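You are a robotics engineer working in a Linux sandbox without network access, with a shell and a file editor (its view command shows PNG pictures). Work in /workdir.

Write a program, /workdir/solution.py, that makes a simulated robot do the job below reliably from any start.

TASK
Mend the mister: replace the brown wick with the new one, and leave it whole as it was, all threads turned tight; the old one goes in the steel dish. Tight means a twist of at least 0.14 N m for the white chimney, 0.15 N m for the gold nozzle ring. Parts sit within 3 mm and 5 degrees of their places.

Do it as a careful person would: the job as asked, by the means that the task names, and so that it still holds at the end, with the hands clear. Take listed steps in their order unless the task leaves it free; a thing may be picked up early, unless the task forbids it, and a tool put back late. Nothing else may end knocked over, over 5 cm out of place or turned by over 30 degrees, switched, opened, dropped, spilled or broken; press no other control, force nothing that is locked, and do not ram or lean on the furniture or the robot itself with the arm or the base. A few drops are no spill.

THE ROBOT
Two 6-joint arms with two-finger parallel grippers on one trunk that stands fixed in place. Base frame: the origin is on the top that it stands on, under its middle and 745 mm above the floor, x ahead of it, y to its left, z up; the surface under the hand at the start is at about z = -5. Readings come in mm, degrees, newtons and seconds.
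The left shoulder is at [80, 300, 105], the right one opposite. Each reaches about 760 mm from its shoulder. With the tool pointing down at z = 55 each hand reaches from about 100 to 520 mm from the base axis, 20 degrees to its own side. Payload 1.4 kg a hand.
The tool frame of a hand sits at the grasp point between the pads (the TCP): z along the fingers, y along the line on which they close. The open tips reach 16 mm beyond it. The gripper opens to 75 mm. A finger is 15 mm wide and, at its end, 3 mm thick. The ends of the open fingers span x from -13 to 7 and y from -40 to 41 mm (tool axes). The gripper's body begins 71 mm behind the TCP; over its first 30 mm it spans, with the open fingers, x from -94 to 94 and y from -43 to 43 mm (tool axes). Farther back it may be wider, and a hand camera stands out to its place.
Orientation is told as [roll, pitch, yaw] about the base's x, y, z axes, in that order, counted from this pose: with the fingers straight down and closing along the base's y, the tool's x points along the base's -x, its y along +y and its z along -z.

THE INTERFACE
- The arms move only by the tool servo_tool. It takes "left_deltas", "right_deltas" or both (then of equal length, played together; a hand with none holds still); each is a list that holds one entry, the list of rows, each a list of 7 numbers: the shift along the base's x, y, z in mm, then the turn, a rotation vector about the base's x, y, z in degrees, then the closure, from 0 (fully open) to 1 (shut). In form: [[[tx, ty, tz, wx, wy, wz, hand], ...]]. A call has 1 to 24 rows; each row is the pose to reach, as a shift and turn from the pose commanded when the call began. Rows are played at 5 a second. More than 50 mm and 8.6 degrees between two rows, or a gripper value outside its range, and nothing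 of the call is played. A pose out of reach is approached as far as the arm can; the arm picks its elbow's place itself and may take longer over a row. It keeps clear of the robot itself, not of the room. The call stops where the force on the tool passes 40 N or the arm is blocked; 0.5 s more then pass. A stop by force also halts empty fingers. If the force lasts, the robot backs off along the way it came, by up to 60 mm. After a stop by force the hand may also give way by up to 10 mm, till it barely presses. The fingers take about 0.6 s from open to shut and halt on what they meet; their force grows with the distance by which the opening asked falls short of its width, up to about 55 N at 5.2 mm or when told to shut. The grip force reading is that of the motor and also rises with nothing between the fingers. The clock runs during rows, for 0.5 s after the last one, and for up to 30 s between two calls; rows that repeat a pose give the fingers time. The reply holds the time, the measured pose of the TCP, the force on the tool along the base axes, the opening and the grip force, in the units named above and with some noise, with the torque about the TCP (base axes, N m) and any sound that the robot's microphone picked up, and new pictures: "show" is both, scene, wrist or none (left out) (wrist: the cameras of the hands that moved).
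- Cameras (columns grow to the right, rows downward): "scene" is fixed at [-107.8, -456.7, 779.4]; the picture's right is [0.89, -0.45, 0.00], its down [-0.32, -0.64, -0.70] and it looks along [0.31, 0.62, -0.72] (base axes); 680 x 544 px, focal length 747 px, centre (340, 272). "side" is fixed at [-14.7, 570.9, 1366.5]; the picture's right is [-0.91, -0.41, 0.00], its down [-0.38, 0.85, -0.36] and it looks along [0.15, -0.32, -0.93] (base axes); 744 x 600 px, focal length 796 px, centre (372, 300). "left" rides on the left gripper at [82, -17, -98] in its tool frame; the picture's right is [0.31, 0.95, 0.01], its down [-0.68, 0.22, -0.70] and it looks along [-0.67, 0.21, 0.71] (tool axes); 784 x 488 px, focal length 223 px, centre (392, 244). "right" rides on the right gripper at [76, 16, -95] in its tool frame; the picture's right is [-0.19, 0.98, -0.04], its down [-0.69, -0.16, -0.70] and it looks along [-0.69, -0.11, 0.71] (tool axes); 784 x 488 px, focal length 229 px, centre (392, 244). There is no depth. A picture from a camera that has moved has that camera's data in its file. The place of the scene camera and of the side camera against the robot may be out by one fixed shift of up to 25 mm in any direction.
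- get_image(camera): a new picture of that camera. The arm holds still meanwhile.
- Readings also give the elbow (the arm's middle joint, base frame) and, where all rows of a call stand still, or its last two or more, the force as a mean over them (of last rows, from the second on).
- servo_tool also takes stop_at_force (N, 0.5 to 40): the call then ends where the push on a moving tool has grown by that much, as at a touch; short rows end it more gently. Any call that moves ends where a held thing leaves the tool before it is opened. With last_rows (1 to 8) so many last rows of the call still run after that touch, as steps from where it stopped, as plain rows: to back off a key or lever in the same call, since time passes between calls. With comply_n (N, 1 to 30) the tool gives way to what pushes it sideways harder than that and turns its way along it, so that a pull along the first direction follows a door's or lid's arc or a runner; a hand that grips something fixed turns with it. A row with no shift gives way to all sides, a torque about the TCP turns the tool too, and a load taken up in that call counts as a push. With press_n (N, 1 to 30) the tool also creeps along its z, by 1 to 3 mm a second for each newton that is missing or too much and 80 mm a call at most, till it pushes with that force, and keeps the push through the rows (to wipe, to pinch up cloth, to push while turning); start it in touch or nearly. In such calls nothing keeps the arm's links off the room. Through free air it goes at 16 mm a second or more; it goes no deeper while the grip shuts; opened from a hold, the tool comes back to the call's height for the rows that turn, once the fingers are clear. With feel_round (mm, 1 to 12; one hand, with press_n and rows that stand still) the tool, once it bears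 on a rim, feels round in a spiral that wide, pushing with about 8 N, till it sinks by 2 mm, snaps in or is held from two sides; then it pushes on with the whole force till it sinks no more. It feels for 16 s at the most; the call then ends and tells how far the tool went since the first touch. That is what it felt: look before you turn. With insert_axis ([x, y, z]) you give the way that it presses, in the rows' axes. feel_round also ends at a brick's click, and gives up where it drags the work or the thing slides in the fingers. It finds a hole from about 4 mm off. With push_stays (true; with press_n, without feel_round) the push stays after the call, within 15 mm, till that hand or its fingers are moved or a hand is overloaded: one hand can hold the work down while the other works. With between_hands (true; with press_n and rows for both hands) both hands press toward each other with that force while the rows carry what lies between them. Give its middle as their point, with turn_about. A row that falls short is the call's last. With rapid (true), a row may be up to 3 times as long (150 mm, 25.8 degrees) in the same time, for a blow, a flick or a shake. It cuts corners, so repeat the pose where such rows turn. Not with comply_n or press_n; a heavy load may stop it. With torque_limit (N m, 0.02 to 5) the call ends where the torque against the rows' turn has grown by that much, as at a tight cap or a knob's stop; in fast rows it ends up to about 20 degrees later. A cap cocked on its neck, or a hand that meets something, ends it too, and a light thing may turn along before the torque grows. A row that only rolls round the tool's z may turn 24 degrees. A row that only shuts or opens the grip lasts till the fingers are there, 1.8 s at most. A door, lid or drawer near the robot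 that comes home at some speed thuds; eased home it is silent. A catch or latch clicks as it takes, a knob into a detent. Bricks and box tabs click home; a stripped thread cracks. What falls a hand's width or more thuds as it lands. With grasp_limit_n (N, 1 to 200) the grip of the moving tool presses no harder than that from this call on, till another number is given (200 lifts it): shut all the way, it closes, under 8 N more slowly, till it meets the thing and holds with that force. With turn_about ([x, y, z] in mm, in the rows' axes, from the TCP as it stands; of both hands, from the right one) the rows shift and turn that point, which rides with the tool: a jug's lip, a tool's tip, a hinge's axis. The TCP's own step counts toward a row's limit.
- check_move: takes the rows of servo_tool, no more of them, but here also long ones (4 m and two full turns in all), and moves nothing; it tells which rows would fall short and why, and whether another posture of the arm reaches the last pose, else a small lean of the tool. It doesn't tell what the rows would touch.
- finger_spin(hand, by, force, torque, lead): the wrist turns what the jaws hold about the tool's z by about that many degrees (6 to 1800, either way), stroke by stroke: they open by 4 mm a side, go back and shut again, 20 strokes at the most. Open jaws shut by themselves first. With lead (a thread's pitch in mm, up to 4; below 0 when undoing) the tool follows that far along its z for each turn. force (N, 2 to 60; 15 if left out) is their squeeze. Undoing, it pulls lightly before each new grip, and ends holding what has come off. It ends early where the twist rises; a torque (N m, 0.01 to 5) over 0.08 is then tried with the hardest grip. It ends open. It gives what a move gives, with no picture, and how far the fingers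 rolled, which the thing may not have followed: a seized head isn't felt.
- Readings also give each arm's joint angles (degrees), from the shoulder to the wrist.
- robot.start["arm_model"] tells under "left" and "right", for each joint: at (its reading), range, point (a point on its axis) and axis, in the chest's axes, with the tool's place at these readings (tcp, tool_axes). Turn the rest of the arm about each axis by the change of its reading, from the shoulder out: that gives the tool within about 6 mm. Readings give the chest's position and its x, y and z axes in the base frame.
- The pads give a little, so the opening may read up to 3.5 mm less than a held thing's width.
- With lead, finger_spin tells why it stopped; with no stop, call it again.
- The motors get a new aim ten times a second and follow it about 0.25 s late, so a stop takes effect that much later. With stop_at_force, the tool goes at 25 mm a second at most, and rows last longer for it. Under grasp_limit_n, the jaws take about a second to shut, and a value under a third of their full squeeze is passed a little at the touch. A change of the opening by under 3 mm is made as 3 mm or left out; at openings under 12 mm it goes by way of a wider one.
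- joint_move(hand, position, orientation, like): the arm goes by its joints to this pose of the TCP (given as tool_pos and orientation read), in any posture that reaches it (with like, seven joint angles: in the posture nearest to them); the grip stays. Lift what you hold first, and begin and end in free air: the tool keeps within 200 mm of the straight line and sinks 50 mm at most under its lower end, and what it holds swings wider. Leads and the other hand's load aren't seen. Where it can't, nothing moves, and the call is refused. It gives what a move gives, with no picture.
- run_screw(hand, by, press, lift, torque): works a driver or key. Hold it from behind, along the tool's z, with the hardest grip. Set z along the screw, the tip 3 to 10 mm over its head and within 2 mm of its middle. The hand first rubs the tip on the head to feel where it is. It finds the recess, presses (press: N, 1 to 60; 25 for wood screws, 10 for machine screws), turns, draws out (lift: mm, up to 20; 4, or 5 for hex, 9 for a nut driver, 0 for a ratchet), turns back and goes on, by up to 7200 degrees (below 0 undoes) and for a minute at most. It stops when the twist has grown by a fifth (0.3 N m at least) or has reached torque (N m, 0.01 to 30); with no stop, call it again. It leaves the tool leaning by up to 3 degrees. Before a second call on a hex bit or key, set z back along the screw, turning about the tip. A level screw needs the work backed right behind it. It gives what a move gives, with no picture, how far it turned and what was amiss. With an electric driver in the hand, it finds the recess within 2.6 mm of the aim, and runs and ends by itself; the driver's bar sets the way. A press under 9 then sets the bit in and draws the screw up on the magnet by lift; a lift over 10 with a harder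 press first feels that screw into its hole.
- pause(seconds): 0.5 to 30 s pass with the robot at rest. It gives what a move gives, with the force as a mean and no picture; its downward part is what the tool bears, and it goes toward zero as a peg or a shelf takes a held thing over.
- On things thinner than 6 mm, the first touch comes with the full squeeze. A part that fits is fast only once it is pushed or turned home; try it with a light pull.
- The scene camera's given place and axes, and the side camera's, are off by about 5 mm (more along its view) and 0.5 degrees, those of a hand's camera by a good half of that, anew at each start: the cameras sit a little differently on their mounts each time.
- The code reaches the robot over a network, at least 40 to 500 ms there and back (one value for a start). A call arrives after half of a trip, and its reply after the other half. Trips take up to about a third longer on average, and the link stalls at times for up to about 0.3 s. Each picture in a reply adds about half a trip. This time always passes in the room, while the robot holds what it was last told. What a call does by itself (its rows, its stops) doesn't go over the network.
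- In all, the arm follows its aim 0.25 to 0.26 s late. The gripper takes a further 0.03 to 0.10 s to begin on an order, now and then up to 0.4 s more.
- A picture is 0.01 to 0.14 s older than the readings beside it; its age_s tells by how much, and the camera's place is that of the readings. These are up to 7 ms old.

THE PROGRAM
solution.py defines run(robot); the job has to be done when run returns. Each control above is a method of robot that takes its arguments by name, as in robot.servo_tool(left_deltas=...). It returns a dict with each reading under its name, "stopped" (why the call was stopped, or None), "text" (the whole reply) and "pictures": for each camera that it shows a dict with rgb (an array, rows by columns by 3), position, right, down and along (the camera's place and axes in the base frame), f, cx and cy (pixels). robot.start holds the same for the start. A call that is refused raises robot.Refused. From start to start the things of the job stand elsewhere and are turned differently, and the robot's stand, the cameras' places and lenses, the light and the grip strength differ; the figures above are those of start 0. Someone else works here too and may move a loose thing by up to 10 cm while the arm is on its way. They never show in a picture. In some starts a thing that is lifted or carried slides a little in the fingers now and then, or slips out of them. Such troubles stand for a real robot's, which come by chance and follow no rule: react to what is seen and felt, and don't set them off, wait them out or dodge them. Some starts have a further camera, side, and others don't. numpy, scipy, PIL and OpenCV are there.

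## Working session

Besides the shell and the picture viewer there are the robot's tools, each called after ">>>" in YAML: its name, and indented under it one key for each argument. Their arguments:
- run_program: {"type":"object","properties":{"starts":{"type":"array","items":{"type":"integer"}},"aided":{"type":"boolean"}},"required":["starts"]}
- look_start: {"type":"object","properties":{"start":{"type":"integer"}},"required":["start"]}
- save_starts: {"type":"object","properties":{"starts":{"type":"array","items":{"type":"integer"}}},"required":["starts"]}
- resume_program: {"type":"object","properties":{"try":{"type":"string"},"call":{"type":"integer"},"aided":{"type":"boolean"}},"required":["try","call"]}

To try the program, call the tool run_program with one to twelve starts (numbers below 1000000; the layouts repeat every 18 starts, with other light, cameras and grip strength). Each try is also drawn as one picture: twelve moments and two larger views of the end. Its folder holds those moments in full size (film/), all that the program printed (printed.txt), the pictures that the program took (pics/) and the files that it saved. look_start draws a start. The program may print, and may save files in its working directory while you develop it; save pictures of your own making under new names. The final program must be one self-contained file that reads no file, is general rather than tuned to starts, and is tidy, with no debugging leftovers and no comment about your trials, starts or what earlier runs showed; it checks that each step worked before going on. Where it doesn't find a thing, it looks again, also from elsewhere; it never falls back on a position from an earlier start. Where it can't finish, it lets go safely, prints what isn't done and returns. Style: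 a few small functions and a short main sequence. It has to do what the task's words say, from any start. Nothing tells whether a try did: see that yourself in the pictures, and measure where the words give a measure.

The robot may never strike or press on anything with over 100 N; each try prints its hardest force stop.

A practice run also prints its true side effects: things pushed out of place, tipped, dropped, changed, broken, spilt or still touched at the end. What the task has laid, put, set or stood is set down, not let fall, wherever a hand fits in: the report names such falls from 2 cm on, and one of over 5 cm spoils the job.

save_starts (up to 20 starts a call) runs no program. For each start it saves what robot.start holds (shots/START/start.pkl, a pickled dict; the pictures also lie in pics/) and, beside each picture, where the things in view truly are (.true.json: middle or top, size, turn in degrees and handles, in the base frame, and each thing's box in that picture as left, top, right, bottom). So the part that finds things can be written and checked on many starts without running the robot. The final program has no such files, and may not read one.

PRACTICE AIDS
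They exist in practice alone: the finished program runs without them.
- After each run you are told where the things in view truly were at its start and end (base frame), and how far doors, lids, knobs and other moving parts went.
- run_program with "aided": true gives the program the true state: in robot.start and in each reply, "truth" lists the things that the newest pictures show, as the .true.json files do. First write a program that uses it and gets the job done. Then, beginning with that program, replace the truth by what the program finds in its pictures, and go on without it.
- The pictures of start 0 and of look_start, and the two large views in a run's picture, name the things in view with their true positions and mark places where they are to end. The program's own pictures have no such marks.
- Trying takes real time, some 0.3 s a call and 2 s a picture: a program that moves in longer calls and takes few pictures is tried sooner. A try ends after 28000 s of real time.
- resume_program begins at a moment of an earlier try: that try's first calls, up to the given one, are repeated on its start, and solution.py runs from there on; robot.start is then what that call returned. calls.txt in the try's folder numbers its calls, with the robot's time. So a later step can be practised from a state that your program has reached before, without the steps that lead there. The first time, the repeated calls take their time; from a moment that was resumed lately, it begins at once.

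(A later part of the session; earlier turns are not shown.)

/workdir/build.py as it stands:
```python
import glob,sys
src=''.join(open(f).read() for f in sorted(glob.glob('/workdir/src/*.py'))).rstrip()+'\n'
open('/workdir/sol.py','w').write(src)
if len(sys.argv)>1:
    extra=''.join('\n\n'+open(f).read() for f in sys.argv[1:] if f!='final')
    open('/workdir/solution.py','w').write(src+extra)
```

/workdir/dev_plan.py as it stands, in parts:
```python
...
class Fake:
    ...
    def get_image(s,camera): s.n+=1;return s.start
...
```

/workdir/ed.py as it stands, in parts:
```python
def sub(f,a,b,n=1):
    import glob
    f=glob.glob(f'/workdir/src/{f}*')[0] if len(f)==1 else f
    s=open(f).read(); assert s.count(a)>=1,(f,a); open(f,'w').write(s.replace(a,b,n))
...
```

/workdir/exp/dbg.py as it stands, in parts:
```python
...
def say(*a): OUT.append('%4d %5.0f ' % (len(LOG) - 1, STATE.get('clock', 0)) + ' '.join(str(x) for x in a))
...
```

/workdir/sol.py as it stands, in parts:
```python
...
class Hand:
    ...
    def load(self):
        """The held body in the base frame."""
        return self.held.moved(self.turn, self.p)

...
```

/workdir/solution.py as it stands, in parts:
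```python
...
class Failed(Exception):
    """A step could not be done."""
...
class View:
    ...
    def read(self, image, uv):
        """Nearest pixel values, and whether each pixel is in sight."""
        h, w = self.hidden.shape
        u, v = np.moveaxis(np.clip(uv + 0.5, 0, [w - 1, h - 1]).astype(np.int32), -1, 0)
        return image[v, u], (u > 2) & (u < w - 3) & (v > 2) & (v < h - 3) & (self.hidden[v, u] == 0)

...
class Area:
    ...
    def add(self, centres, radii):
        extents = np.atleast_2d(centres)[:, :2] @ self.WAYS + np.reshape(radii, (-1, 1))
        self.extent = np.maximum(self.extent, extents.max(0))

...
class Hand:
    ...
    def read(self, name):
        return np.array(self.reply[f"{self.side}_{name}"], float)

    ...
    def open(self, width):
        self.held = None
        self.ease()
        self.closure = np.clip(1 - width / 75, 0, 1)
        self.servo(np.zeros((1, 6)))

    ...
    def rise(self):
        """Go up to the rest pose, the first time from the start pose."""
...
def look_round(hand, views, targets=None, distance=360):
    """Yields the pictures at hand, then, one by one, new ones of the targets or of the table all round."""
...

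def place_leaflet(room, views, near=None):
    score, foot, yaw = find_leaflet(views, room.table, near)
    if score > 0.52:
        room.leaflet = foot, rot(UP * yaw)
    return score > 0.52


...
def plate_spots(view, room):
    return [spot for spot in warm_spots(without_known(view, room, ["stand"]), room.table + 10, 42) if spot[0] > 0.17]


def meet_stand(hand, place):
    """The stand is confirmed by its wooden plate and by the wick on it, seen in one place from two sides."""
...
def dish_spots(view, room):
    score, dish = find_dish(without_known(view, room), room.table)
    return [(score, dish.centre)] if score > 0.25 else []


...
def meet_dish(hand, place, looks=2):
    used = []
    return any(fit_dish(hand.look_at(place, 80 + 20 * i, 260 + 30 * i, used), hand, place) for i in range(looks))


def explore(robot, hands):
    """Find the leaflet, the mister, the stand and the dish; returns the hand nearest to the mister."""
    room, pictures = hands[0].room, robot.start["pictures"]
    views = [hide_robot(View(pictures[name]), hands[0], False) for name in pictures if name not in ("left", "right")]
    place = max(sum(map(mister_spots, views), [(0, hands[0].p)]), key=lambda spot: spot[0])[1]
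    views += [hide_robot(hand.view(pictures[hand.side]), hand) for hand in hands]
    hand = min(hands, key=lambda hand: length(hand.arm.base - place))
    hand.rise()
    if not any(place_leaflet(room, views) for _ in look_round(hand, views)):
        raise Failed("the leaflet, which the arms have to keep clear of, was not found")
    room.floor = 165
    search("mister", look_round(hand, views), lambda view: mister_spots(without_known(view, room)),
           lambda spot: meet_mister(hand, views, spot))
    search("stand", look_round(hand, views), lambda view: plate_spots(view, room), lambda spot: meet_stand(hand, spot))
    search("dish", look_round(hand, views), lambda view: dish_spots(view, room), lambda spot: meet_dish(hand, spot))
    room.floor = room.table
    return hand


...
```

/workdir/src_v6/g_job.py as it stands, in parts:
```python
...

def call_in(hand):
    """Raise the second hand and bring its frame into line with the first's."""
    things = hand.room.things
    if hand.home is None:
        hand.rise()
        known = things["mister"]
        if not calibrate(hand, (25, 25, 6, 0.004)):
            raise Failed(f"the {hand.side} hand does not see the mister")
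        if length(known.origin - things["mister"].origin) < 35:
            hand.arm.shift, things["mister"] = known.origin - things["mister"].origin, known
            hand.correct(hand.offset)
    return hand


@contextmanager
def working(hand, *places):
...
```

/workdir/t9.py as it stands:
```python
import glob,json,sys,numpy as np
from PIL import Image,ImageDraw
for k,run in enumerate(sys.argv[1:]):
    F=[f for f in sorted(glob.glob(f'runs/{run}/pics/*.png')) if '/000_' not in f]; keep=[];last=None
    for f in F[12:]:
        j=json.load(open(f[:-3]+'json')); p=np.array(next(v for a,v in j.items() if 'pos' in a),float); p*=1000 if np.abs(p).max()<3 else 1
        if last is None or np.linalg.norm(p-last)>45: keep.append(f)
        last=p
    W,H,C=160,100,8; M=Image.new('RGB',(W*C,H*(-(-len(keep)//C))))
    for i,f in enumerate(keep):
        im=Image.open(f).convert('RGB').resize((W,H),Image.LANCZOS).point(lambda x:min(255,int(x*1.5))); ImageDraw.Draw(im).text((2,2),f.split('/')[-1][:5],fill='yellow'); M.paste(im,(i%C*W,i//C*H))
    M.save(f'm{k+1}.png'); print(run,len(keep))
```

View /workdir/m1.png

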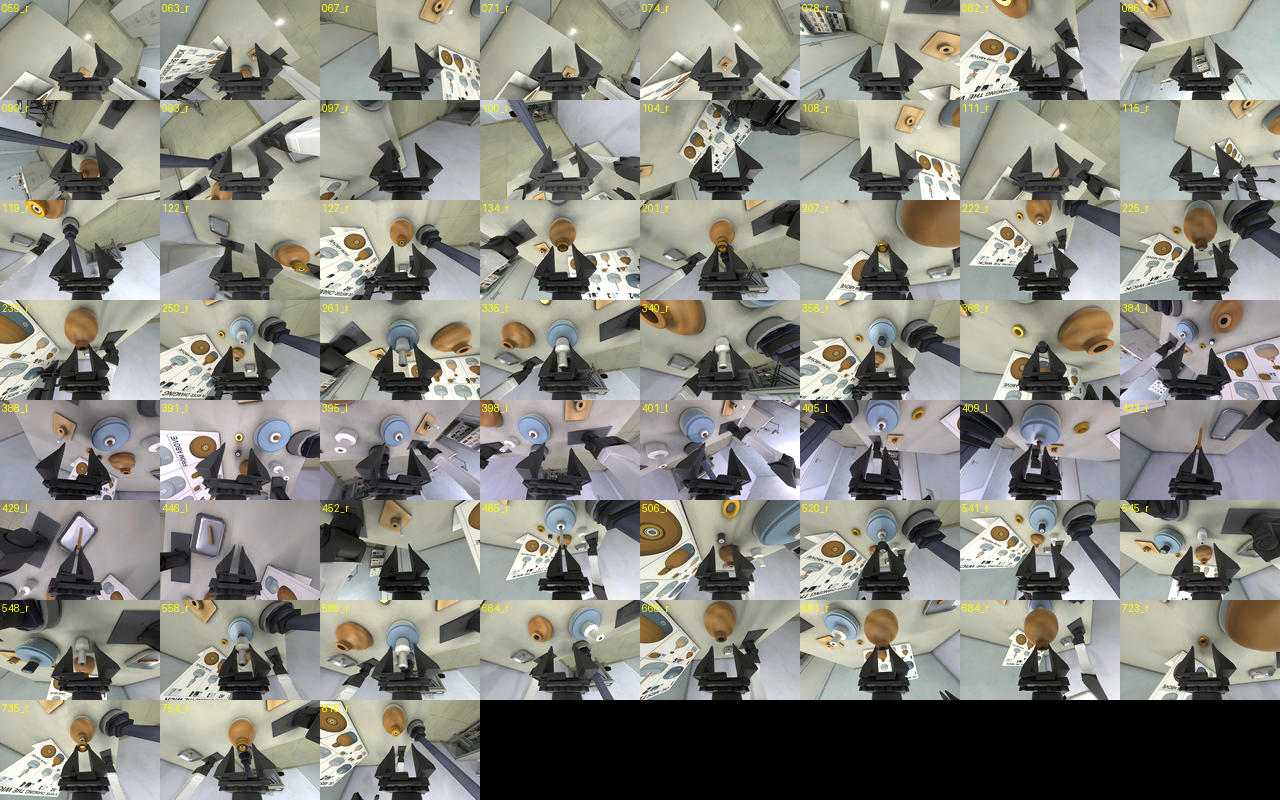

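View /workdir/m2.png

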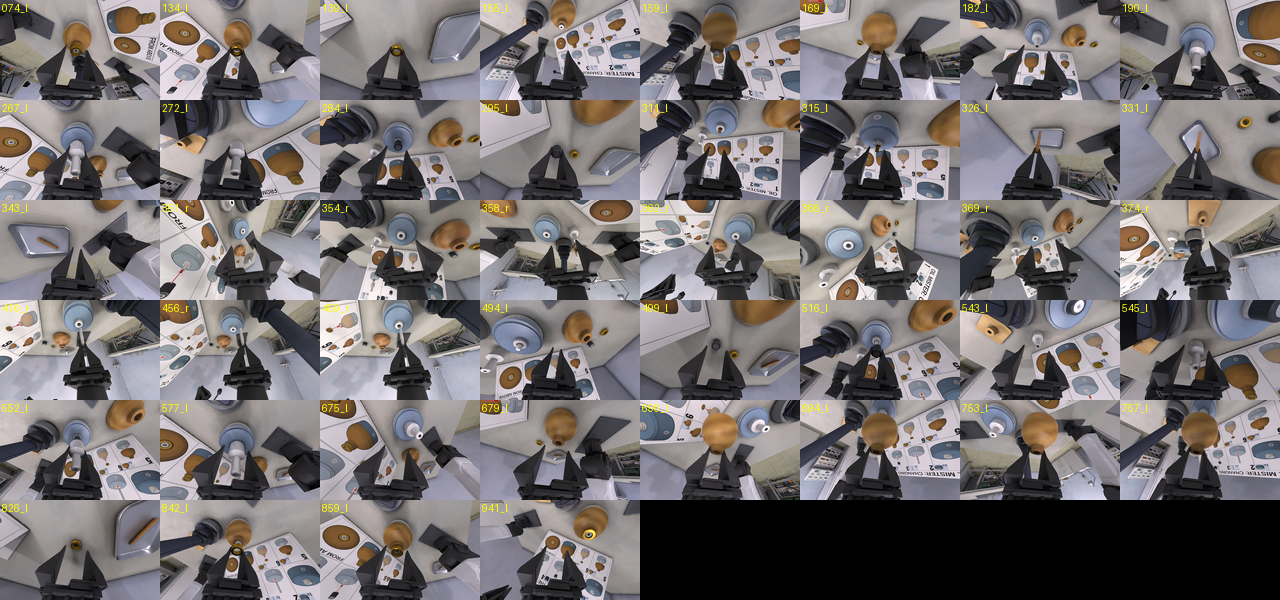

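View /workdir/m3.png

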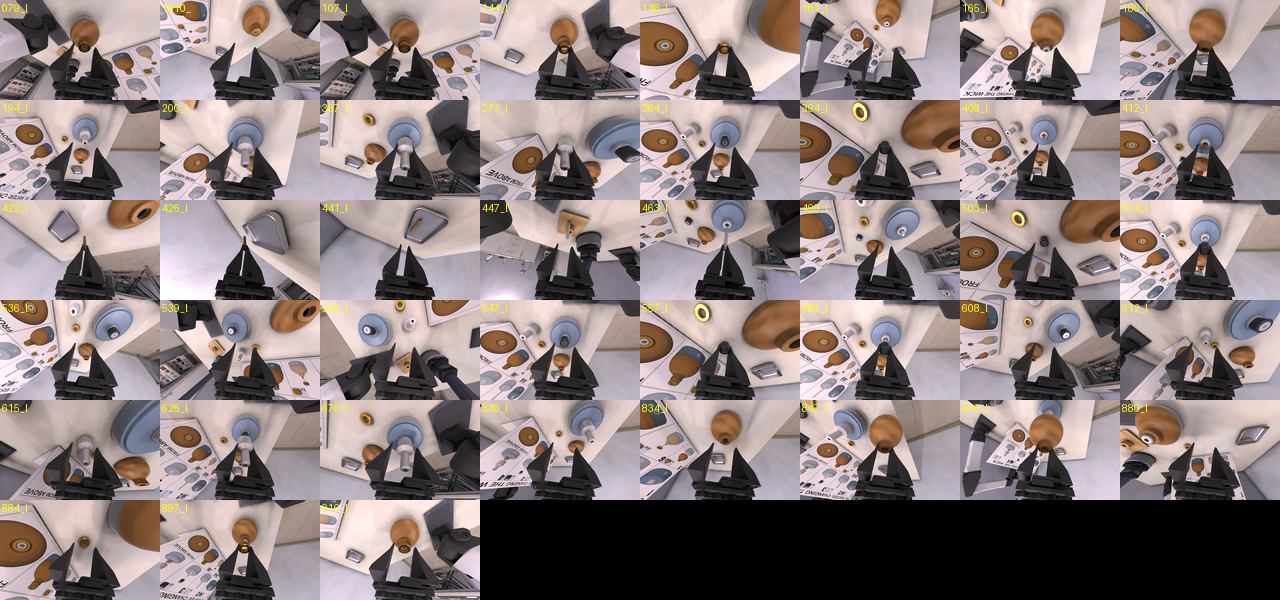

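```bash
cd /workdir && python3 - <<'E'
from ed import *
s=open('src/g_job.py').read()
a=s.index('def call_in(hand):'); b=s.index('@contextmanager')
block=s[a:b]
open('src/g_job.py','w').write(s[:a]+s[b:])
sub('f','def place_leaflet(',block+'def place_leaflet(')
sub('f','''def explore(robot, hands):''','''def seek(name, hand, views, spots, meet):
    """Search the table with one hand and, if that fails, with the other."""
    def search_with(seeker, known):
        search(name, look_round(seeker, known), lambda view: spots(view, hand.room), lambda spot: meet(seeker, spot))

    try:
        search_with(hand, views)
    except Failed:
        hand.rise()
        search_with(call_in(hand.other), [])
        hand.other.rise()


def explore(robot, hands):''')
sub('f','''    search("stand", look_round(hand, views), lambda view: plate_spots(view, room), lambda spot: meet_stand(hand, spot))
    search("dish", look_round(hand, views), lambda view: dish_spots(view, room), lambda spot: meet_dish(hand, spot))
''','''    seek("stand", hand, views, plate_spots, meet_stand)
    seek("dish", hand, views, dish_spots, meet_dish)
''')
E
cat src/*.py | awk 'length>120'
cat > exp/seek.py <<'E'
# exploring only; the first hand's search is made to fail for a thing that lies on the other side
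_search = search; FORCED = set()
def search(name, *a):
    t = TRUE.get({'dish': 'steel dish', 'stand': 'new wick'}.get(name)); m = TRUE.get('mister tank')
    if t and name not in FORCED and t['centre'][1] * m['centre'][1] < 0:
        FORCED.add(name); say('FORCED', name); raise Failed('forced')
    return _search(name, *a)
JOB = ()
E
python3 build.py exp/dbg.py exp/seek.py
```

```text
(no output)
```

>>> run_program:
  starts: [148,147,152,140]
  aided: true

```text
start 148: the program ran to its end; ended at 220 s after 100 calls; force stops 0; side effects: none; picture: runs/040_start148/film.png
truly, at the start (base frame, mm): mister tank middle [140.0, -49.0, 30.0], turned -86.0 degrees; new wick middle [213.0, -210.0, 43.0], turned -36.0 degrees; wooden cover middle [140.0, -49.0, 86.0], turned -86.0 degrees; white chimney middle [140.0, -49.0, 93.0], turned -86.0 degrees; gold nozzle ring middle [140.0, -49.0, 132.0], turned -86.0 degrees; mister leaflet middle [487.0, 91.0, 130.0], turned -101.0 degrees; wick stand middle [198.0, -227.0, 15.0], turned -95.0 degrees; steel dish middle [184.0, 400.0, 8.0], turned -99.0 degrees
truly, at the end (base frame, mm): mister tank middle [140.0, -49.0, 30.0], turned -86.0 degrees; new wick middle [213.0, -210.0, 43.0], turned -36.0 degrees; wooden cover middle [140.0, -49.0, 86.0], turned -86.0 degrees; white chimney middle [140.0, -49.0, 93.0], turned -86.0 degrees; gold nozzle ring middle [140.0, -49.0, 132.0], turned -86.0 degrees; mist dish top [184.0, 400.0, 2.0], turned -99.0 degrees; mister leaflet middle [487.0, 91.0, 130.0], turned -101.0 degrees; wick stand middle [198.0, -227.0, 15.0], turned -95.0 degrees; steel dish middle [184.0, 400.0, 8.0], turned -99.0 degrees
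[]  100   220 END cpu 61 pics 28

start 147: the program ran to its end; ended at 160 s after 67 calls; force stops 0; side effects: none; picture: runs/040_start147/film.png
truly, at the start (base frame, mm): mister tank middle [202.0, 157.0, 32.0], turned -68.0 degrees; new wick middle [151.0, -194.0, 45.0], turned 158.0 degrees; wooden cover middle [202.0, 157.0, 90.0], turned -68.0 degrees; white chimney middle [202.0, 157.0, 98.0], turned -68.0 degrees; gold nozzle ring middle [202.0, 157.0, 139.0], turned -68.0 degrees; mist dish top [171.0, 442.0, 3.0], turned -81.0 degrees; mister leaflet middle [431.0, 157.0, 131.0], turned -92.0 degrees; steel dish middle [171.0, 442.0, 10.0], turned -81.0 degrees; wick stand middle [170.0, -186.0, 16.0], turned -79.0 degrees
truly, at the end (base frame, mm): mister tank middle [202.0, 157.0, 32.0], turned -68.0 degrees; new wick middle [151.0, -194.0, 45.0], turned 158.0 degrees; wooden cover middle [202.0, 157.0, 90.0], turned -68.0 degrees; white chimney middle [202.0, 157.0, 98.0], turned -68.0 degrees; gold nozzle ring middle [202.0, 157.0, 139.0], turned -68.0 degrees; mist dish top [171.0, 442.0, 3.0], turned -81.0 degrees; mister leaflet middle [431.0, 157.0, 131.0], turned -92.0 degrees; steel dish middle [171.0, 442.0, 10.0], turned -81.0 degrees; wick stand middle [170.0, -186.0, 16.0], turned -79.0 degrees
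[]   67   160 END cpu 56 pics 18

start 152: the program ran to its end; ended at 167 s after 72 calls; force stops 0; side effects: none; picture: runs/040_start152/film.png
truly, at the start (base frame, mm): mister tank middle [112.0, 81.0, 28.0], turned -130.0 degrees; new wick middle [-39.0, -88.0, 39.0], turned 15.0 degrees; wooden cover middle [112.0, 81.0, 81.0], turned -130.0 degrees; gold nozzle ring middle [112.0, 81.0, 126.0], turned -130.0 degrees; mist dish top [211.0, 494.0, 0.0], turned -133.0 degrees; steel dish middle [211.0, 494.0, 7.0], turned -133.0 degrees; mister leaflet middle [314.0, 3.0, 129.0], turned -117.0 degrees; wick stand middle [-43.0, -111.0, 12.0], turned -106.0 degrees
truly, at the end (base frame, mm): mister tank middle [112.0, 81.0, 28.0], turned -130.0 degrees; new wick middle [-39.0, -88.0, 39.0], turned 15.0 degrees; wooden cover middle [112.0, 81.0, 81.0], turned -130.0 degrees; gold nozzle ring middle [112.0, 81.0, 126.0], turned -130.0 degrees; mist dish top [211.0, 494.0, 0.0], turned -133.0 degrees; mister leaflet middle [314.0, 3.0, 129.0], turned -117.0 degrees; steel dish middle [211.0, 494.0, 7.0], turned -133.0 degrees
[]   72   167 END cpu 55 pics 19

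start 140: the program ran to its end; ended at 168 s after 70 calls; force stops 0; side effects: none; picture: runs/040_start140/film.png
truly, at the start (base frame, mm): mister tank middle [220.0, -111.0, 24.0], turned -90.0 degrees; new wick middle [144.0, -484.0, 36.0], turned 102.0 degrees; wooden cover middle [220.0, -111.0, 77.0], turned -90.0 degrees; white chimney middle [220.0, -111.0, 85.0], turned -90.0 degrees; gold nozzle ring middle [220.0, -111.0, 123.0], turned -90.0 degrees; mist dish top [157.0, 130.0, -3.0], turned -78.0 degrees; mister leaflet middle [464.0, -226.0, 126.0], turned -85.0 degrees; wick stand middle [125.0, -478.0, 9.0], turned -74.0 degrees; steel dish middle [157.0, 130.0, 3.0], turned -78.0 degrees
truly, at the end (base frame, mm): mister tank middle [220.0, -111.0, 24.0], turned -90.0 degrees; new wick middle [144.0, -484.0, 36.0], turned 102.0 degrees; wooden cover middle [220.0, -111.0, 77.0], turned -90.0 degrees; white chimney middle [220.0, -111.0, 85.0], turned -90.0 degrees; gold nozzle ring middle [220.0, -111.0, 123.0], turned -90.0 degrees; mist dish top [157.0, 130.0, -3.0], turned -78.0 degrees; mister leaflet middle [464.0, -226.0, 126.0], turned -85.0 degrees; wick stand middle [125.0, -478.0, 9.0], turned -74.0 degrees; steel dish middle [157.0, 130.0, 3.0], turned -78.0 degrees
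[]   70   168 END cpu 40 pics 19
```

```bash
cd /workdir && python3 build.py final; for s in 148 147 152 140; do echo == $s; sed -n '/FORCED/,$p' runs/040_start$s/dbg.txt | grep -v fit_offsets | sed 's/  */ /g' | cut -c1-140; done
```

```text
== 148
 30 64 FORCED dish
 32 67 call_in left
 65 136 fit_dish False at [-82.5 406.5 20.5]: 0.21 [ 49.5 247.5 20.5] 90 [138 102] T[184. 400. 8.] t0 y-99.0 old
 69 150 fit_dish False at [-82.5 406.5 20.5]: 0.24 [178.5 397.5 20.5] 81 [162 102] T[184. 400. 8.] t0 y-99.0
 82 176 allows False [113. -15. 99. 84. 83. -33.]
 96 214 fit_dish True at [169.5 400.5 20.5]: 0.58 [175.5 391.5 20.5] 81 [138 102] T[184. 400. 8.] t0 y-99.0
 100 220 END
== 147
 24 57 FORCED stand
 27 66 call_in right
 54 114 meet_stand [ 136.5 -202.5 11.5]
 57 117 fit_thing stand r30 0.87 moved 33.0 at [ 152.9 -199.3 46.8] T[ 151. -194. 45.] t0 y158.0
 60 123 fit_thing stand r30 0.76 moved 20.7 at [ 152.7 -196.7 49. ] T[ 151. -194. 45.] t0 y158.0
 65 155 fit_dish True at [163.5 427.5 22.5]: 0.60 [160.5 436.5 22.5] 99 [162 102] T[171. 442. 10.] t0 y-81.0
 67 160 END
== 152
 25 52 FORCED stand
 28 61 call_in right
 53 108 meet_stand [ -49.5 -124.5 7.6]
 56 113 fit_thing stand r30 0.90 moved 38.1 at [-47.4 -87.8 33.1] T[-39. -88. 39.] t0 y15.0
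 59 119 fit_thing stand r30 0.50 moved None at [ -46.5 -115.5 41. ] T[-39. -88. 39.] t0 y15.0
 62 124 fit_thing stand r30 0.90 moved 32.1 at [-38.8 -91.2 40. ] T[-39. -88. 39.] t0 y15.0
 65 130 fit_thing stand r30 0.58 moved 41.1 at [-51.3 -85.2 35.9] T[-39. -88. 39.] t0 y15.0
 70 163 fit_dish True at [232.5 415.5 18.6]: 0.58 [211.5 475.5 18.6] 45 [138 102] T[211. 494. 7.] t0 y-133.0
 72 167 END
== 140
 30 76 FORCED dish
 32 81 call_in left
 66 158 fit_dish True at [184.5 154.5 15.4]: 0.69 [172.5 148.5 15.4] 99 [138 102] T[157. 130. 3.] t0 y-78.0
 70 168 END
```

```bash
cd /workdir && python3 build.py final && rm -rf src_v7 && cp -r src src_v7 && cp solution.py solution_041.py && grep -c "" solution.py
```

```text
1997
```

>>> run_program:
  starts: [180,181,182,183,184,185]

```text
start 180: the program ran to its end; ended at 1055 s after 662 calls; force stops 0; side effects: none; picture: runs/041_start180/film.png
truly, at the start (base frame, mm): mister tank middle [179.0, 45.0, 25.0], turned -55.0 degrees; new wick middle [131.0, -126.0, 36.0], turned 101.0 degrees; wooden cover middle [179.0, 45.0, 76.0], turned -55.0 degrees; white chimney middle [179.0, 45.0, 83.0], turned -55.0 degrees; gold nozzle ring middle [179.0, 45.0, 119.0], turned -55.0 degrees; mist dish top [289.0, 498.0, -1.0], turned -84.0 degrees; mister leaflet middle [515.0, 155.0, 128.0], turned -93.0 degrees; steel dish middle [289.0, 498.0, 6.0], turned -84.0 degrees; wick stand middle [112.0, -118.0, 11.0], turned -109.0 degrees
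truly, at the end (base frame, mm): mister tank middle [177.0, 45.0, 25.0], turned -58.0 degrees; new wick middle [178.0, 45.0, 39.0], turned 121.0 degrees; wooden cover middle [177.0, 44.0, 76.0], turned -62.0 degrees; white chimney middle [177.0, 45.0, 83.0], turned -121.0 degrees; gold nozzle ring middle [177.0, 45.0, 119.0], turned -163.0 degrees; brown wick middle [283.0, 513.0, 4.0], turned 21.0 degrees; mist dish top [289.0, 498.0, -1.0], turned -84.0 degrees; mister leaflet middle [515.0, 155.0, 128.0], turned -93.0 degrees; wick stand middle [112.0, -118.0, 11.0], turned -109.0 degrees; steel dish middle [289.0, 498.0, 6.0], turned -84.0 degrees

start 181: the program ran to its end; ended at 1106 s after 667 calls; force stops 0; side effects: none; picture: runs/041_start181/film.png
truly, at the start (base frame, mm): mister tank middle [295.0, 314.0, 31.0], turned -177.0 degrees; new wick middle [-22.0, 198.0, 44.0], turned 163.0 degrees; wooden cover middle [295.0, 314.0, 89.0], turned -177.0 degrees; white chimney middle [295.0, 314.0, 97.0], turned -177.0 degrees; gold nozzle ring middle [295.0, 314.0, 138.0], turned -177.0 degrees; mist dish top [574.0, 295.0, 0.0], turned -151.0 degrees; mister leaflet middle [351.0, -59.0, 129.0], turned -151.0 degrees; steel dish middle [574.0, 295.0, 7.0], turned -151.0 degrees
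truly, at the end (base frame, mm): mister tank middle [293.0, 313.0, 31.0], turned -177.0 degrees; new wick middle [293.0, 313.0, 47.0], turned -97.0 degrees; wooden cover middle [294.0, 314.0, 89.0], turned -167.0 degrees; white chimney middle [293.0, 313.0, 97.0], turned 173.0 degrees; gold nozzle ring middle [293.0, 313.0, 138.0], turned -83.0 degrees; brown wick middle [579.0, 300.0, 6.0], turned -40.0 degrees; mist dish top [574.0, 295.0, 0.0], turned -151.0 degrees; mister leaflet middle [351.0, -59.0, 129.0], turned -151.0 degrees; steel dish middle [574.0, 295.0, 7.0], turned -151.0 degrees

start 182: the program ran to its end; ended at 1014 s after 659 calls; force stops 0; side effects: none; picture: runs/041_start182/film.png
truly, at the start (base frame, mm): mister tank middle [339.0, 163.0, 28.0], turned -130.0 degrees; new wick middle [207.0, 206.0, 39.0], turned -117.0 degrees; wooden cover middle [339.0, 163.0, 80.0], turned -130.0 degrees; white chimney middle [339.0, 163.0, 88.0], turned -130.0 degrees; gold nozzle ring middle [339.0, 163.0, 125.0], turned -130.0 degrees; mist dish top [746.0, 62.0, 0.0], turned 162.0 degrees; mister leaflet middle [459.0, -159.0, 129.0], turned 175.0 degrees; wick stand middle [180.0, 214.0, 12.0], turned -143.0 degrees; steel dish middle [746.0, 62.0, 7.0], turned 162.0 degrees
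truly, at the end (base frame, mm): mister tank middle [335.0, 156.0, 28.0], turned -138.0 degrees; new wick middle [335.0, 156.0, 42.0], turned 179.0 degrees; wooden cover middle [335.0, 156.0, 80.0], turned -133.0 degrees; white chimney middle [335.0, 156.0, 88.0], turned -149.0 degrees; gold nozzle ring middle [335.0, 156.0, 125.0], turned -31.0 degrees; brown wick middle [745.0, 69.0, 5.0], turned 49.0 degrees; mist dish top [748.0, 62.0, 0.0], turned 162.0 degrees; mister leaflet middle [459.0, -159.0, 129.0], turned 175.0 degrees; wick stand middle [180.0, 214.0, 12.0], turned -143.0 degrees

start 183: the program ran to its end; ended at 1248 s after 654 calls; force stops 0; side effects: none; picture: runs/041_start183/film.png
truly, at the start (base frame, mm): mister tank middle [202.0, 157.0, 32.0], turned -68.0 degrees; new wick middle [151.0, -194.0, 45.0], turned 158.0 degrees; wooden cover middle [202.0, 157.0, 90.0], turned -68.0 degrees; white chimney middle [202.0, 157.0, 98.0], turned -68.0 degrees; gold nozzle ring middle [202.0, 157.0, 139.0], turned -68.0 degrees; mist dish top [171.0, 442.0, 3.0], turned -81.0 degrees; mister leaflet middle [431.0, 157.0, 131.0], turned -92.0 degrees; steel dish middle [171.0, 442.0, 10.0], turned -81.0 degrees; wick stand middle [170.0, -186.0, 16.0], turned -79.0 degrees
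truly, at the end (base frame, mm): mister tank middle [200.0, 156.0, 32.0], turned -70.0 degrees; new wick middle [200.0, 156.0, 48.0], turned 125.0 degrees; wooden cover middle [200.0, 155.0, 90.0], turned -68.0 degrees; white chimney middle [200.0, 156.0, 98.0], turned 109.0 degrees; gold nozzle ring middle [200.0, 156.0, 139.0], turned 153.0 degrees; brown wick middle [175.0, 446.0, 8.0], turned -176.0 degrees; mist dish top [171.0, 443.0, 3.0], turned -81.0 degrees; wick stand middle [170.0, -186.0, 16.0], turned -79.0 degrees; mister leaflet middle [431.0, 157.0, 131.0], turned -92.0 degrees; steel dish middle [171.0, 443.0, 10.0], turned -81.0 degrees

start 184: the program ran to its end; ended at 1112 s after 724 calls; force stops 0; side effects: none; picture: runs/041_start184/film.png
truly, at the start (base frame, mm): mister tank middle [140.0, -49.0, 30.0], turned -86.0 degrees; new wick middle [213.0, -210.0, 43.0], turned -36.0 degrees; wooden cover middle [140.0, -49.0, 86.0], turned -86.0 degrees; white chimney middle [140.0, -49.0, 93.0], turned -86.0 degrees; gold nozzle ring middle [140.0, -49.0, 132.0], turned -86.0 degrees; mist dish top [184.0, 400.0, 2.0], turned -99.0 degrees; mister leaflet middle [487.0, 91.0, 130.0], turned -101.0 degrees; wick stand middle [198.0, -227.0, 15.0], turned -95.0 degrees; steel dish middle [184.0, 400.0, 8.0], turned -99.0 degrees
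truly, at the end (base frame, mm): mister tank middle [141.0, -50.0, 30.0], turned -93.0 degrees; new wick middle [142.0, -51.0, 46.0], turned 77.0 degrees; wooden cover middle [142.0, -50.0, 86.0], turned -130.0 degrees; white chimney middle [141.0, -50.0, 93.0], turned -128.0 degrees; gold nozzle ring middle [141.0, -50.0, 132.0], turned -167.0 degrees; brown wick middle [190.0, 392.0, 7.0], turned -13.0 degrees; mist dish top [184.0, 400.0, 2.0], turned -99.0 degrees; mister leaflet middle [487.0, 91.0, 130.0], turned -101.0 degrees; wick stand middle [198.0, -227.0, 15.0], turned -95.0 degrees; steel dish middle [184.0, 400.0, 8.0], turned -99.0 degrees

start 185: the program ran to its end; ended at 1310 s after 693 calls; force stops 0; side effects: none; picture: runs/041_start185/film.png
truly, at the start (base frame, mm): mister tank middle [375.0, 241.0, 31.0], turned 149.0 degrees; new wick middle [162.0, 167.0, 43.0], turned -164.0 degrees; wooden cover middle [375.0, 241.0, 84.0], turned 149.0 degrees; white chimney middle [375.0, 241.0, 91.0], turned 149.0 degrees; gold nozzle ring middle [375.0, 241.0, 129.0], turned 149.0 degrees; mist dish top [735.0, 180.0, 4.0], turned 171.0 degrees; mister leaflet middle [454.0, -116.0, 133.0], turned 174.0 degrees; wick stand middle [150.0, 150.0, 16.0], turned -160.0 degrees; steel dish middle [735.0, 180.0, 11.0], turned 171.0 degrees
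truly, at the end (base frame, mm): mister tank middle [373.0, 240.0, 31.0], turned 148.0 degrees; new wick middle [374.0, 240.0, 46.0], turned -176.0 degrees; wooden cover middle [374.0, 240.0, 84.0], turned 145.0 degrees; white chimney middle [373.0, 240.0, 91.0], turned 141.0 degrees; gold nozzle ring middle [373.0, 240.0, 129.0], turned 20.0 degrees; brown wick middle [753.0, 182.0, 9.0], turned 117.0 degrees; mist dish top [739.0, 181.0, 4.0], turned 171.0 degrees; mister leaflet middle [454.0, -116.0, 133.0], turned 174.0 degrees; wick stand middle [150.0, 150.0, 16.0], turned -160.0 degrees
```

```bash
cd /workdir && cat runs/041_*/printed.txt | wc -c
```

```text
0
```

>>> run_program:
  starts: [186,187,188,189,190,191]

```text
start 186: the program ran to its end; ended at 1096 s after 708 calls; force stops 0; side effects: none; picture: runs/042_start186/film.png
truly, at the start (base frame, mm): mister tank middle [152.0, 42.0, 27.0], turned -130.0 degrees; new wick middle [36.0, -112.0, 39.0], turned -177.0 degrees; wooden cover middle [152.0, 42.0, 81.0], turned -130.0 degrees; white chimney middle [152.0, 42.0, 88.0], turned -130.0 degrees; gold nozzle ring middle [152.0, 42.0, 127.0], turned -130.0 degrees; mist dish top [249.0, 414.0, -2.0], turned -106.0 degrees; steel dish middle [249.0, 414.0, 5.0], turned -106.0 degrees; mister leaflet middle [472.0, 64.0, 127.0], turned -113.0 degrees; wick stand middle [50.0, -127.0, 11.0], turned -86.0 degrees
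truly, at the end (base frame, mm): mister tank middle [151.0, 57.0, 27.0], turned -110.0 degrees; new wick middle [151.0, 57.0, 42.0], turned 115.0 degrees; wooden cover middle [151.0, 57.0, 81.0], turned -121.0 degrees; white chimney middle [151.0, 57.0, 89.0], turned -164.0 degrees; gold nozzle ring middle [151.0, 57.0, 127.0], turned -41.0 degrees; brown wick middle [234.0, 420.0, 3.0], turned 178.0 degrees; mist dish top [249.0, 414.0, -2.0], turned -106.0 degrees; mister leaflet middle [472.0, 64.0, 127.0], turned -113.0 degrees; steel dish middle [249.0, 414.0, 5.0], turned -106.0 degrees

start 187: the program ran to its end; ended at 671 s after 378 calls; force stops 1, the hardest at 55 N; side effects: none; picture: runs/042_start187/film.png
truly, at the start (base frame, mm): mister tank middle [349.0, 330.0, 31.0], turned 177.0 degrees; new wick middle [137.0, 166.0, 43.0], turned -106.0 degrees; wooden cover middle [349.0, 330.0, 85.0], turned 177.0 degrees; white chimney middle [349.0, 330.0, 92.0], turned 177.0 degrees; gold nozzle ring middle [349.0, 330.0, 130.0], turned 177.0 degrees; mist dish top [647.0, 317.0, 3.0], turned -179.0 degrees; mister leaflet middle [479.0, -58.0, 132.0], turned -155.0 degrees; steel dish middle [647.0, 317.0, 10.0], turned -179.0 degrees; wick stand middle [132.0, 148.0, 15.0], turned -135.0 degrees
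truly, at the end (base frame, mm): mister tank middle [349.0, 330.0, 31.0], turned 176.0 degrees; new wick middle [348.0, 330.0, 46.0], turned -96.0 degrees; black mist head middle [240.0, 36.0, 11.0], turned 154.0 degrees; wooden cover middle [311.0, 99.0, 38.0], turned 139.0 degrees; white chimney middle [486.0, 345.0, 40.0], turned 71.0 degrees; gold nozzle ring middle [469.0, 240.0, 6.0], turned 63.0 degrees; brown wick middle [680.0, 326.0, 8.0], turned 48.0 degrees; mist dish top [649.0, 316.0, 3.0], turned -179.0 degrees; mister leaflet middle [479.0, -58.0, 132.0], turned -155.0 degrees; steel dish middle [649.0, 316.0, 10.0], turned -179.0 degrees; wick stand middle [131.0, 146.0, 15.0], turned -135.0 degrees
Stopped: the left arm was stopped: stopped in row 20 (left hand): the force on the tool passed its limit at 55 N (the readings are from after the stop); the commanded pose is now the measured one. Not done: fit the mist head, fit the chimney, fit the cover, fit the nozzle ring.

start 188: the program ran to its end; ended at 1268 s after 740 calls; force stops 0; side effects: none; picture: runs/042_start188/film.png
truly, at the start (base frame, mm): mister tank middle [112.0, 81.0, 28.0], turned -130.0 degrees; new wick middle [-39.0, -88.0, 39.0], turned 15.0 degrees; wooden cover middle [112.0, 81.0, 81.0], turned -130.0 degrees; white chimney middle [112.0, 81.0, 88.0], turned -130.0 degrees; gold nozzle ring middle [112.0, 81.0, 126.0], turned -130.0 degrees; mist dish top [211.0, 494.0, 0.0], turned -133.0 degrees; steel dish middle [211.0, 494.0, 7.0], turned -133.0 degrees; mister leaflet middle [314.0, 3.0, 129.0], turned -117.0 degrees; wick stand middle [-43.0, -111.0, 12.0], turned -106.0 degrees
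truly, at the end (base frame, mm): mister tank middle [108.0, 81.0, 28.0], turned -134.0 degrees; new wick middle [109.0, 82.0, 42.0], turned -3.0 degrees; wooden cover middle [108.0, 82.0, 81.0], turned 42.0 degrees; white chimney middle [108.0, 81.0, 88.0], turned -33.0 degrees; gold nozzle ring middle [108.0, 81.0, 126.0], turned -23.0 degrees; brown wick middle [211.0, 493.0, 5.0], turned -79.0 degrees; mist dish top [211.0, 494.0, 0.0], turned -133.0 degrees; mister leaflet middle [314.0, 3.0, 129.0], turned -117.0 degrees; steel dish middle [211.0, 494.0, 7.0], turned -133.0 degrees

start 189: the program ran to its end; ended at 1035 s after 644 calls; force stops 0; side effects: none; picture: runs/042_start189/film.png
truly, at the start (base frame, mm): mister tank middle [186.0, 173.0, 27.0], turned -41.0 degrees; new wick middle [103.0, -129.0, 40.0], turned -66.0 degrees; wooden cover middle [186.0, 173.0, 85.0], turned -41.0 degrees; white chimney middle [186.0, 173.0, 93.0], turned -41.0 degrees; gold nozzle ring middle [186.0, 173.0, 134.0], turned -41.0 degrees; mist dish top [214.0, 432.0, -3.0], turned -144.0 degrees; mister leaflet middle [485.0, 108.0, 125.0], turned -116.0 degrees; steel dish middle [214.0, 432.0, 4.0], turned -144.0 degrees; wick stand middle [121.0, -152.0, 10.0], turned -100.0 degrees
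truly, at the end (base frame, mm): mister tank middle [182.0, 171.0, 27.0], turned -44.0 degrees; new wick middle [183.0, 171.0, 43.0], turned 52.0 degrees; wooden cover middle [182.0, 170.0, 85.0], turned -84.0 degrees; white chimney middle [182.0, 171.0, 93.0], turned -151.0 degrees; gold nozzle ring middle [182.0, 171.0, 134.0], turned -125.0 degrees; brown wick middle [220.0, 431.0, 2.0], turned 179.0 degrees; mist dish top [214.0, 433.0, -3.0], turned -144.0 degrees; mister leaflet middle [485.0, 108.0, 125.0], turned -116.0 degrees; wick stand middle [121.0, -152.0, 10.0], turned -100.0 degrees; steel dish middle [214.0, 433.0, 4.0], turned -144.0 degrees

start 190: the simulator could not run this start; take another

start 191: the program ran to its end; ended at 1359 s after 828 calls; force stops 0; side effects: none; picture: runs/042_start191/film.png
truly, at the start (base frame, mm): mister tank middle [193.0, 202.0, 27.0], turned -145.0 degrees; new wick middle [26.0, 136.0, 39.0], turned -176.0 degrees; wooden cover middle [193.0, 202.0, 81.0], turned -145.0 degrees; white chimney middle [193.0, 202.0, 88.0], turned -145.0 degrees; gold nozzle ring middle [193.0, 202.0, 126.0], turned -145.0 degrees; mist dish top [628.0, 164.0, -1.0], turned -169.0 degrees; mister leaflet middle [376.0, -90.0, 128.0], turned -176.0 degrees; steel dish middle [628.0, 164.0, 6.0], turned -169.0 degrees; wick stand middle [11.0, 118.0, 12.0], turned -160.0 degrees
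truly, at the end (base frame, mm): mister tank middle [191.0, 203.0, 27.0], turned -146.0 degrees; new wick middle [191.0, 203.0, 42.0], turned 20.0 degrees; wooden cover middle [190.0, 203.0, 81.0], turned -142.0 degrees; white chimney middle [191.0, 203.0, 88.0], turned 37.0 degrees; gold nozzle ring middle [191.0, 203.0, 126.0], turned 18.0 degrees; brown wick middle [647.0, 142.0, 4.0], turned 129.0 degrees; mist dish top [629.0, 165.0, -1.0], turned -169.0 degrees; mister leaflet middle [376.0, -90.0, 128.0], turned -176.0 degrees; steel dish middle [629.0, 165.0, 6.0], turned -169.0 degrees
```

```bash
cd /workdir; cmp solution.py solution_041.py && echo final-v7; tail -22 runs/042_start187/calls.txt | tr '\n' ';'; echo; ls runs/042_start187/pics | grep png | tail -6; ls runs/042_start187/film
```

```text
final-v7
357 638.6 s servo_tool;358 639.8 s servo_tool;359 641.2 s servo_tool;360 642.7 s servo_tool;361 644.4 s servo_tool;362 645.8 s servo_tool;363 646.9 s servo_tool;364 648.0 s servo_tool;365 649.2 s servo_tool;366 651.0 s servo_tool;367 651.8 s check_move;368 654.5 s servo_tool;369 654.8 s get_image;370 656.3 s servo_tool;371 656.9 s check_move;372 661.6 s servo_tool;373 662.7 s servo_tool;374 663.9 s servo_tool;375 665.0 s servo_tool;376 667.0 s servo_tool;377 667.3 s check_move;378 670.7 s servo_tool;
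355_left.png
360_left.png
366_left.png
376_left.png
381_left.png
413_left.png
00_0s.png
01_29s.png
02_56s.png
03_108s.png
04_145s.png
05_182s.png
06_228s.png
07_284s.png
08_352s.png
09_462s.png
10_574s.png
11_671s.png
```

View /workdir/runs/042_start187/film.png

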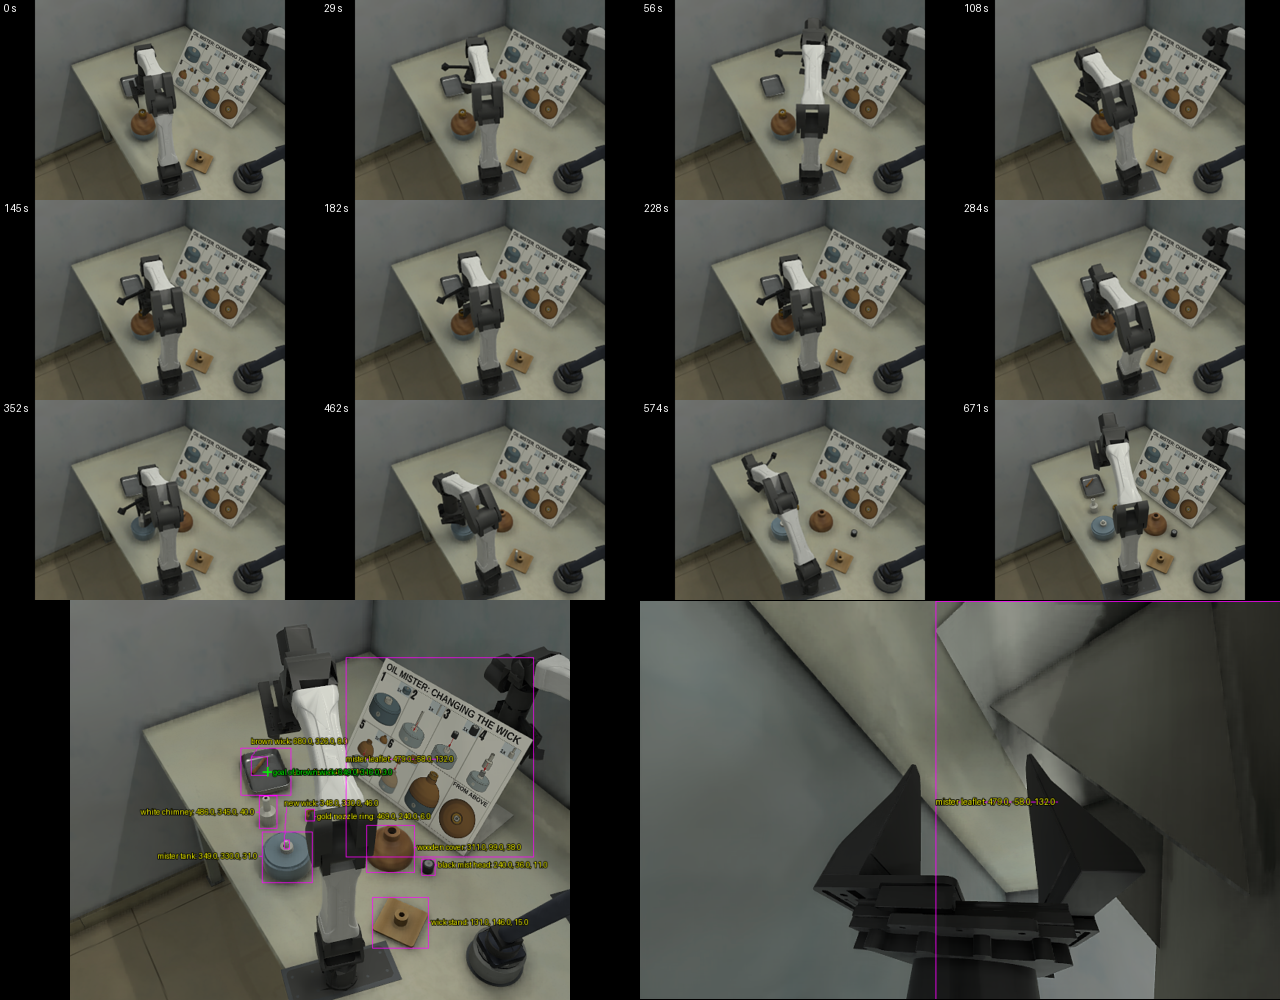

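```bash
cd /workdir && cat > solution.py <<'E'
def run(robot):
    s = robot.start
    print({k: s[k] for k in s if k.startswith(("left_", "right_tool", "right_joint"))}, s.get("stopped"))
    for c in ("scene", "left"):
        robot.get_image(camera=c)
E
```

```text
(no output)
```

>>> resume_program:
  try: "042_start187"
  call: 372

```text
start 187: the program ran to its end; ended at 662 s after 2 calls; force stops 1, the hardest at 55 N; side effects: mist cover is still touched; picture: runs/043_start187/film.png
truly, at the start (base frame, mm): mister tank middle [349.0, 330.0, 31.0], turned 177.0 degrees; new wick middle [137.0, 166.0, 43.0], turned -106.0 degrees; wooden cover middle [349.0, 330.0, 85.0], turned 177.0 degrees; white chimney middle [349.0, 330.0, 92.0], turned 177.0 degrees; gold nozzle ring middle [349.0, 330.0, 130.0], turned 177.0 degrees; mist dish top [647.0, 317.0, 3.0], turned -179.0 degrees; mister leaflet middle [479.0, -58.0, 132.0], turned -155.0 degrees; steel dish middle [647.0, 317.0, 10.0], turned -179.0 degrees; wick stand middle [132.0, 148.0, 15.0], turned -135.0 degrees
truly, at the end (base frame, mm): mister tank middle [349.0, 330.0, 31.0], turned 176.0 degrees; new wick middle [348.0, 330.0, 46.0], turned -96.0 degrees; black mist head middle [240.0, 36.0, 11.0], turned 154.0 degrees; wooden cover middle [310.0, 96.0, 38.0], turned 138.0 degrees; white chimney middle [486.0, 345.0, 40.0], turned 71.0 degrees; gold nozzle ring middle [469.0, 240.0, 6.0], turned 63.0 degrees; brown wick middle [680.0, 326.0, 8.0], turned 48.0 degrees; mist dish top [649.0, 316.0, 3.0], turned -179.0 degrees; wick stand middle [131.0, 146.0, 15.0], turned -135.0 degrees; mister leaflet middle [479.0, -58.0, 132.0], turned -155.0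 degrees; steel dish middle [649.0, 316.0, 10.0], turned -179.0 degrees
{'left_tool_pos': [281.5, 64.3, 85.6], 'left_orientation': [7.4, -9.8, -25.2], 'left_ft_force': [0.2, -4.5, 16.3], 'left_ft_torque': [0.48, -0.17, -0.01], 'left_width': 51.9, 'left_finger_force': 0.0, 'left_joint angles': [49.2, 14.9, 0.0, 96.0, 63.1, 100.7, 24.0], 'left_elbow': [116.8, 233.9, 360.1], 'right_tool_pos': [387.5, -219.7, 132.4], 'right_joint angles': [12.1, 24.5, 0.0, 73.0, 82.5, 89.6, 11.6]} stopped in row 20 (left hand): the force on the tool passed its limit at 55 N (the readings are from after the stop); the commanded pose is now the measured one
```

```bash
cd /workdir && cp solution_041.py solution.py && python3 t9.py 042_start187 && python3 - <<'E'
import glob,json,numpy as np
for f in sorted(glob.glob('/workdir/runs/042_start187/pics/*_left.json'))[18:]:
    j=json.load(open(f)); print(f.split('/')[-1][:3],np.round(next(v for a,v in j.items() if 'pos' in a)),end='; ')
E
```

```text
042_start187 20
139 [367. 252. 260.]; 144 [390. 212. 147.]; 160 [230. 294. 296.]; 164 [235. 298. 183.]; 178 [232. 202. 164.]; 191 [269. 303. 259.]; 201 [318. 418. 177.]; 216 [320. 416. 176.]; 229 [318. 417. 177.]; 241 [317. 416. 177.]; 258 [317. 416. 176.]; 271 [319. 415. 177.]; 282 [367. 252. 203.]; 286 [414. 304. 161.]; 300 [267. 301. 210.]; 303 [270. 302. 182.]; 309 [151.  36. 155.]; 322 [237. 276. 191.]; 325 [239. 276. 130.]; 334 [516. 190. 225.]; 335 [516. 190. 225.]; 338 [621. 301. 216.]; 355 [600. 232. 210.]; 360 [  8. 124. 170.]; 366 [ 10. 126. 131.]; 376 [238. 276. 195.]; 381 [237. 275. 187.]; 413 [280. 421. 185.]; 
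```

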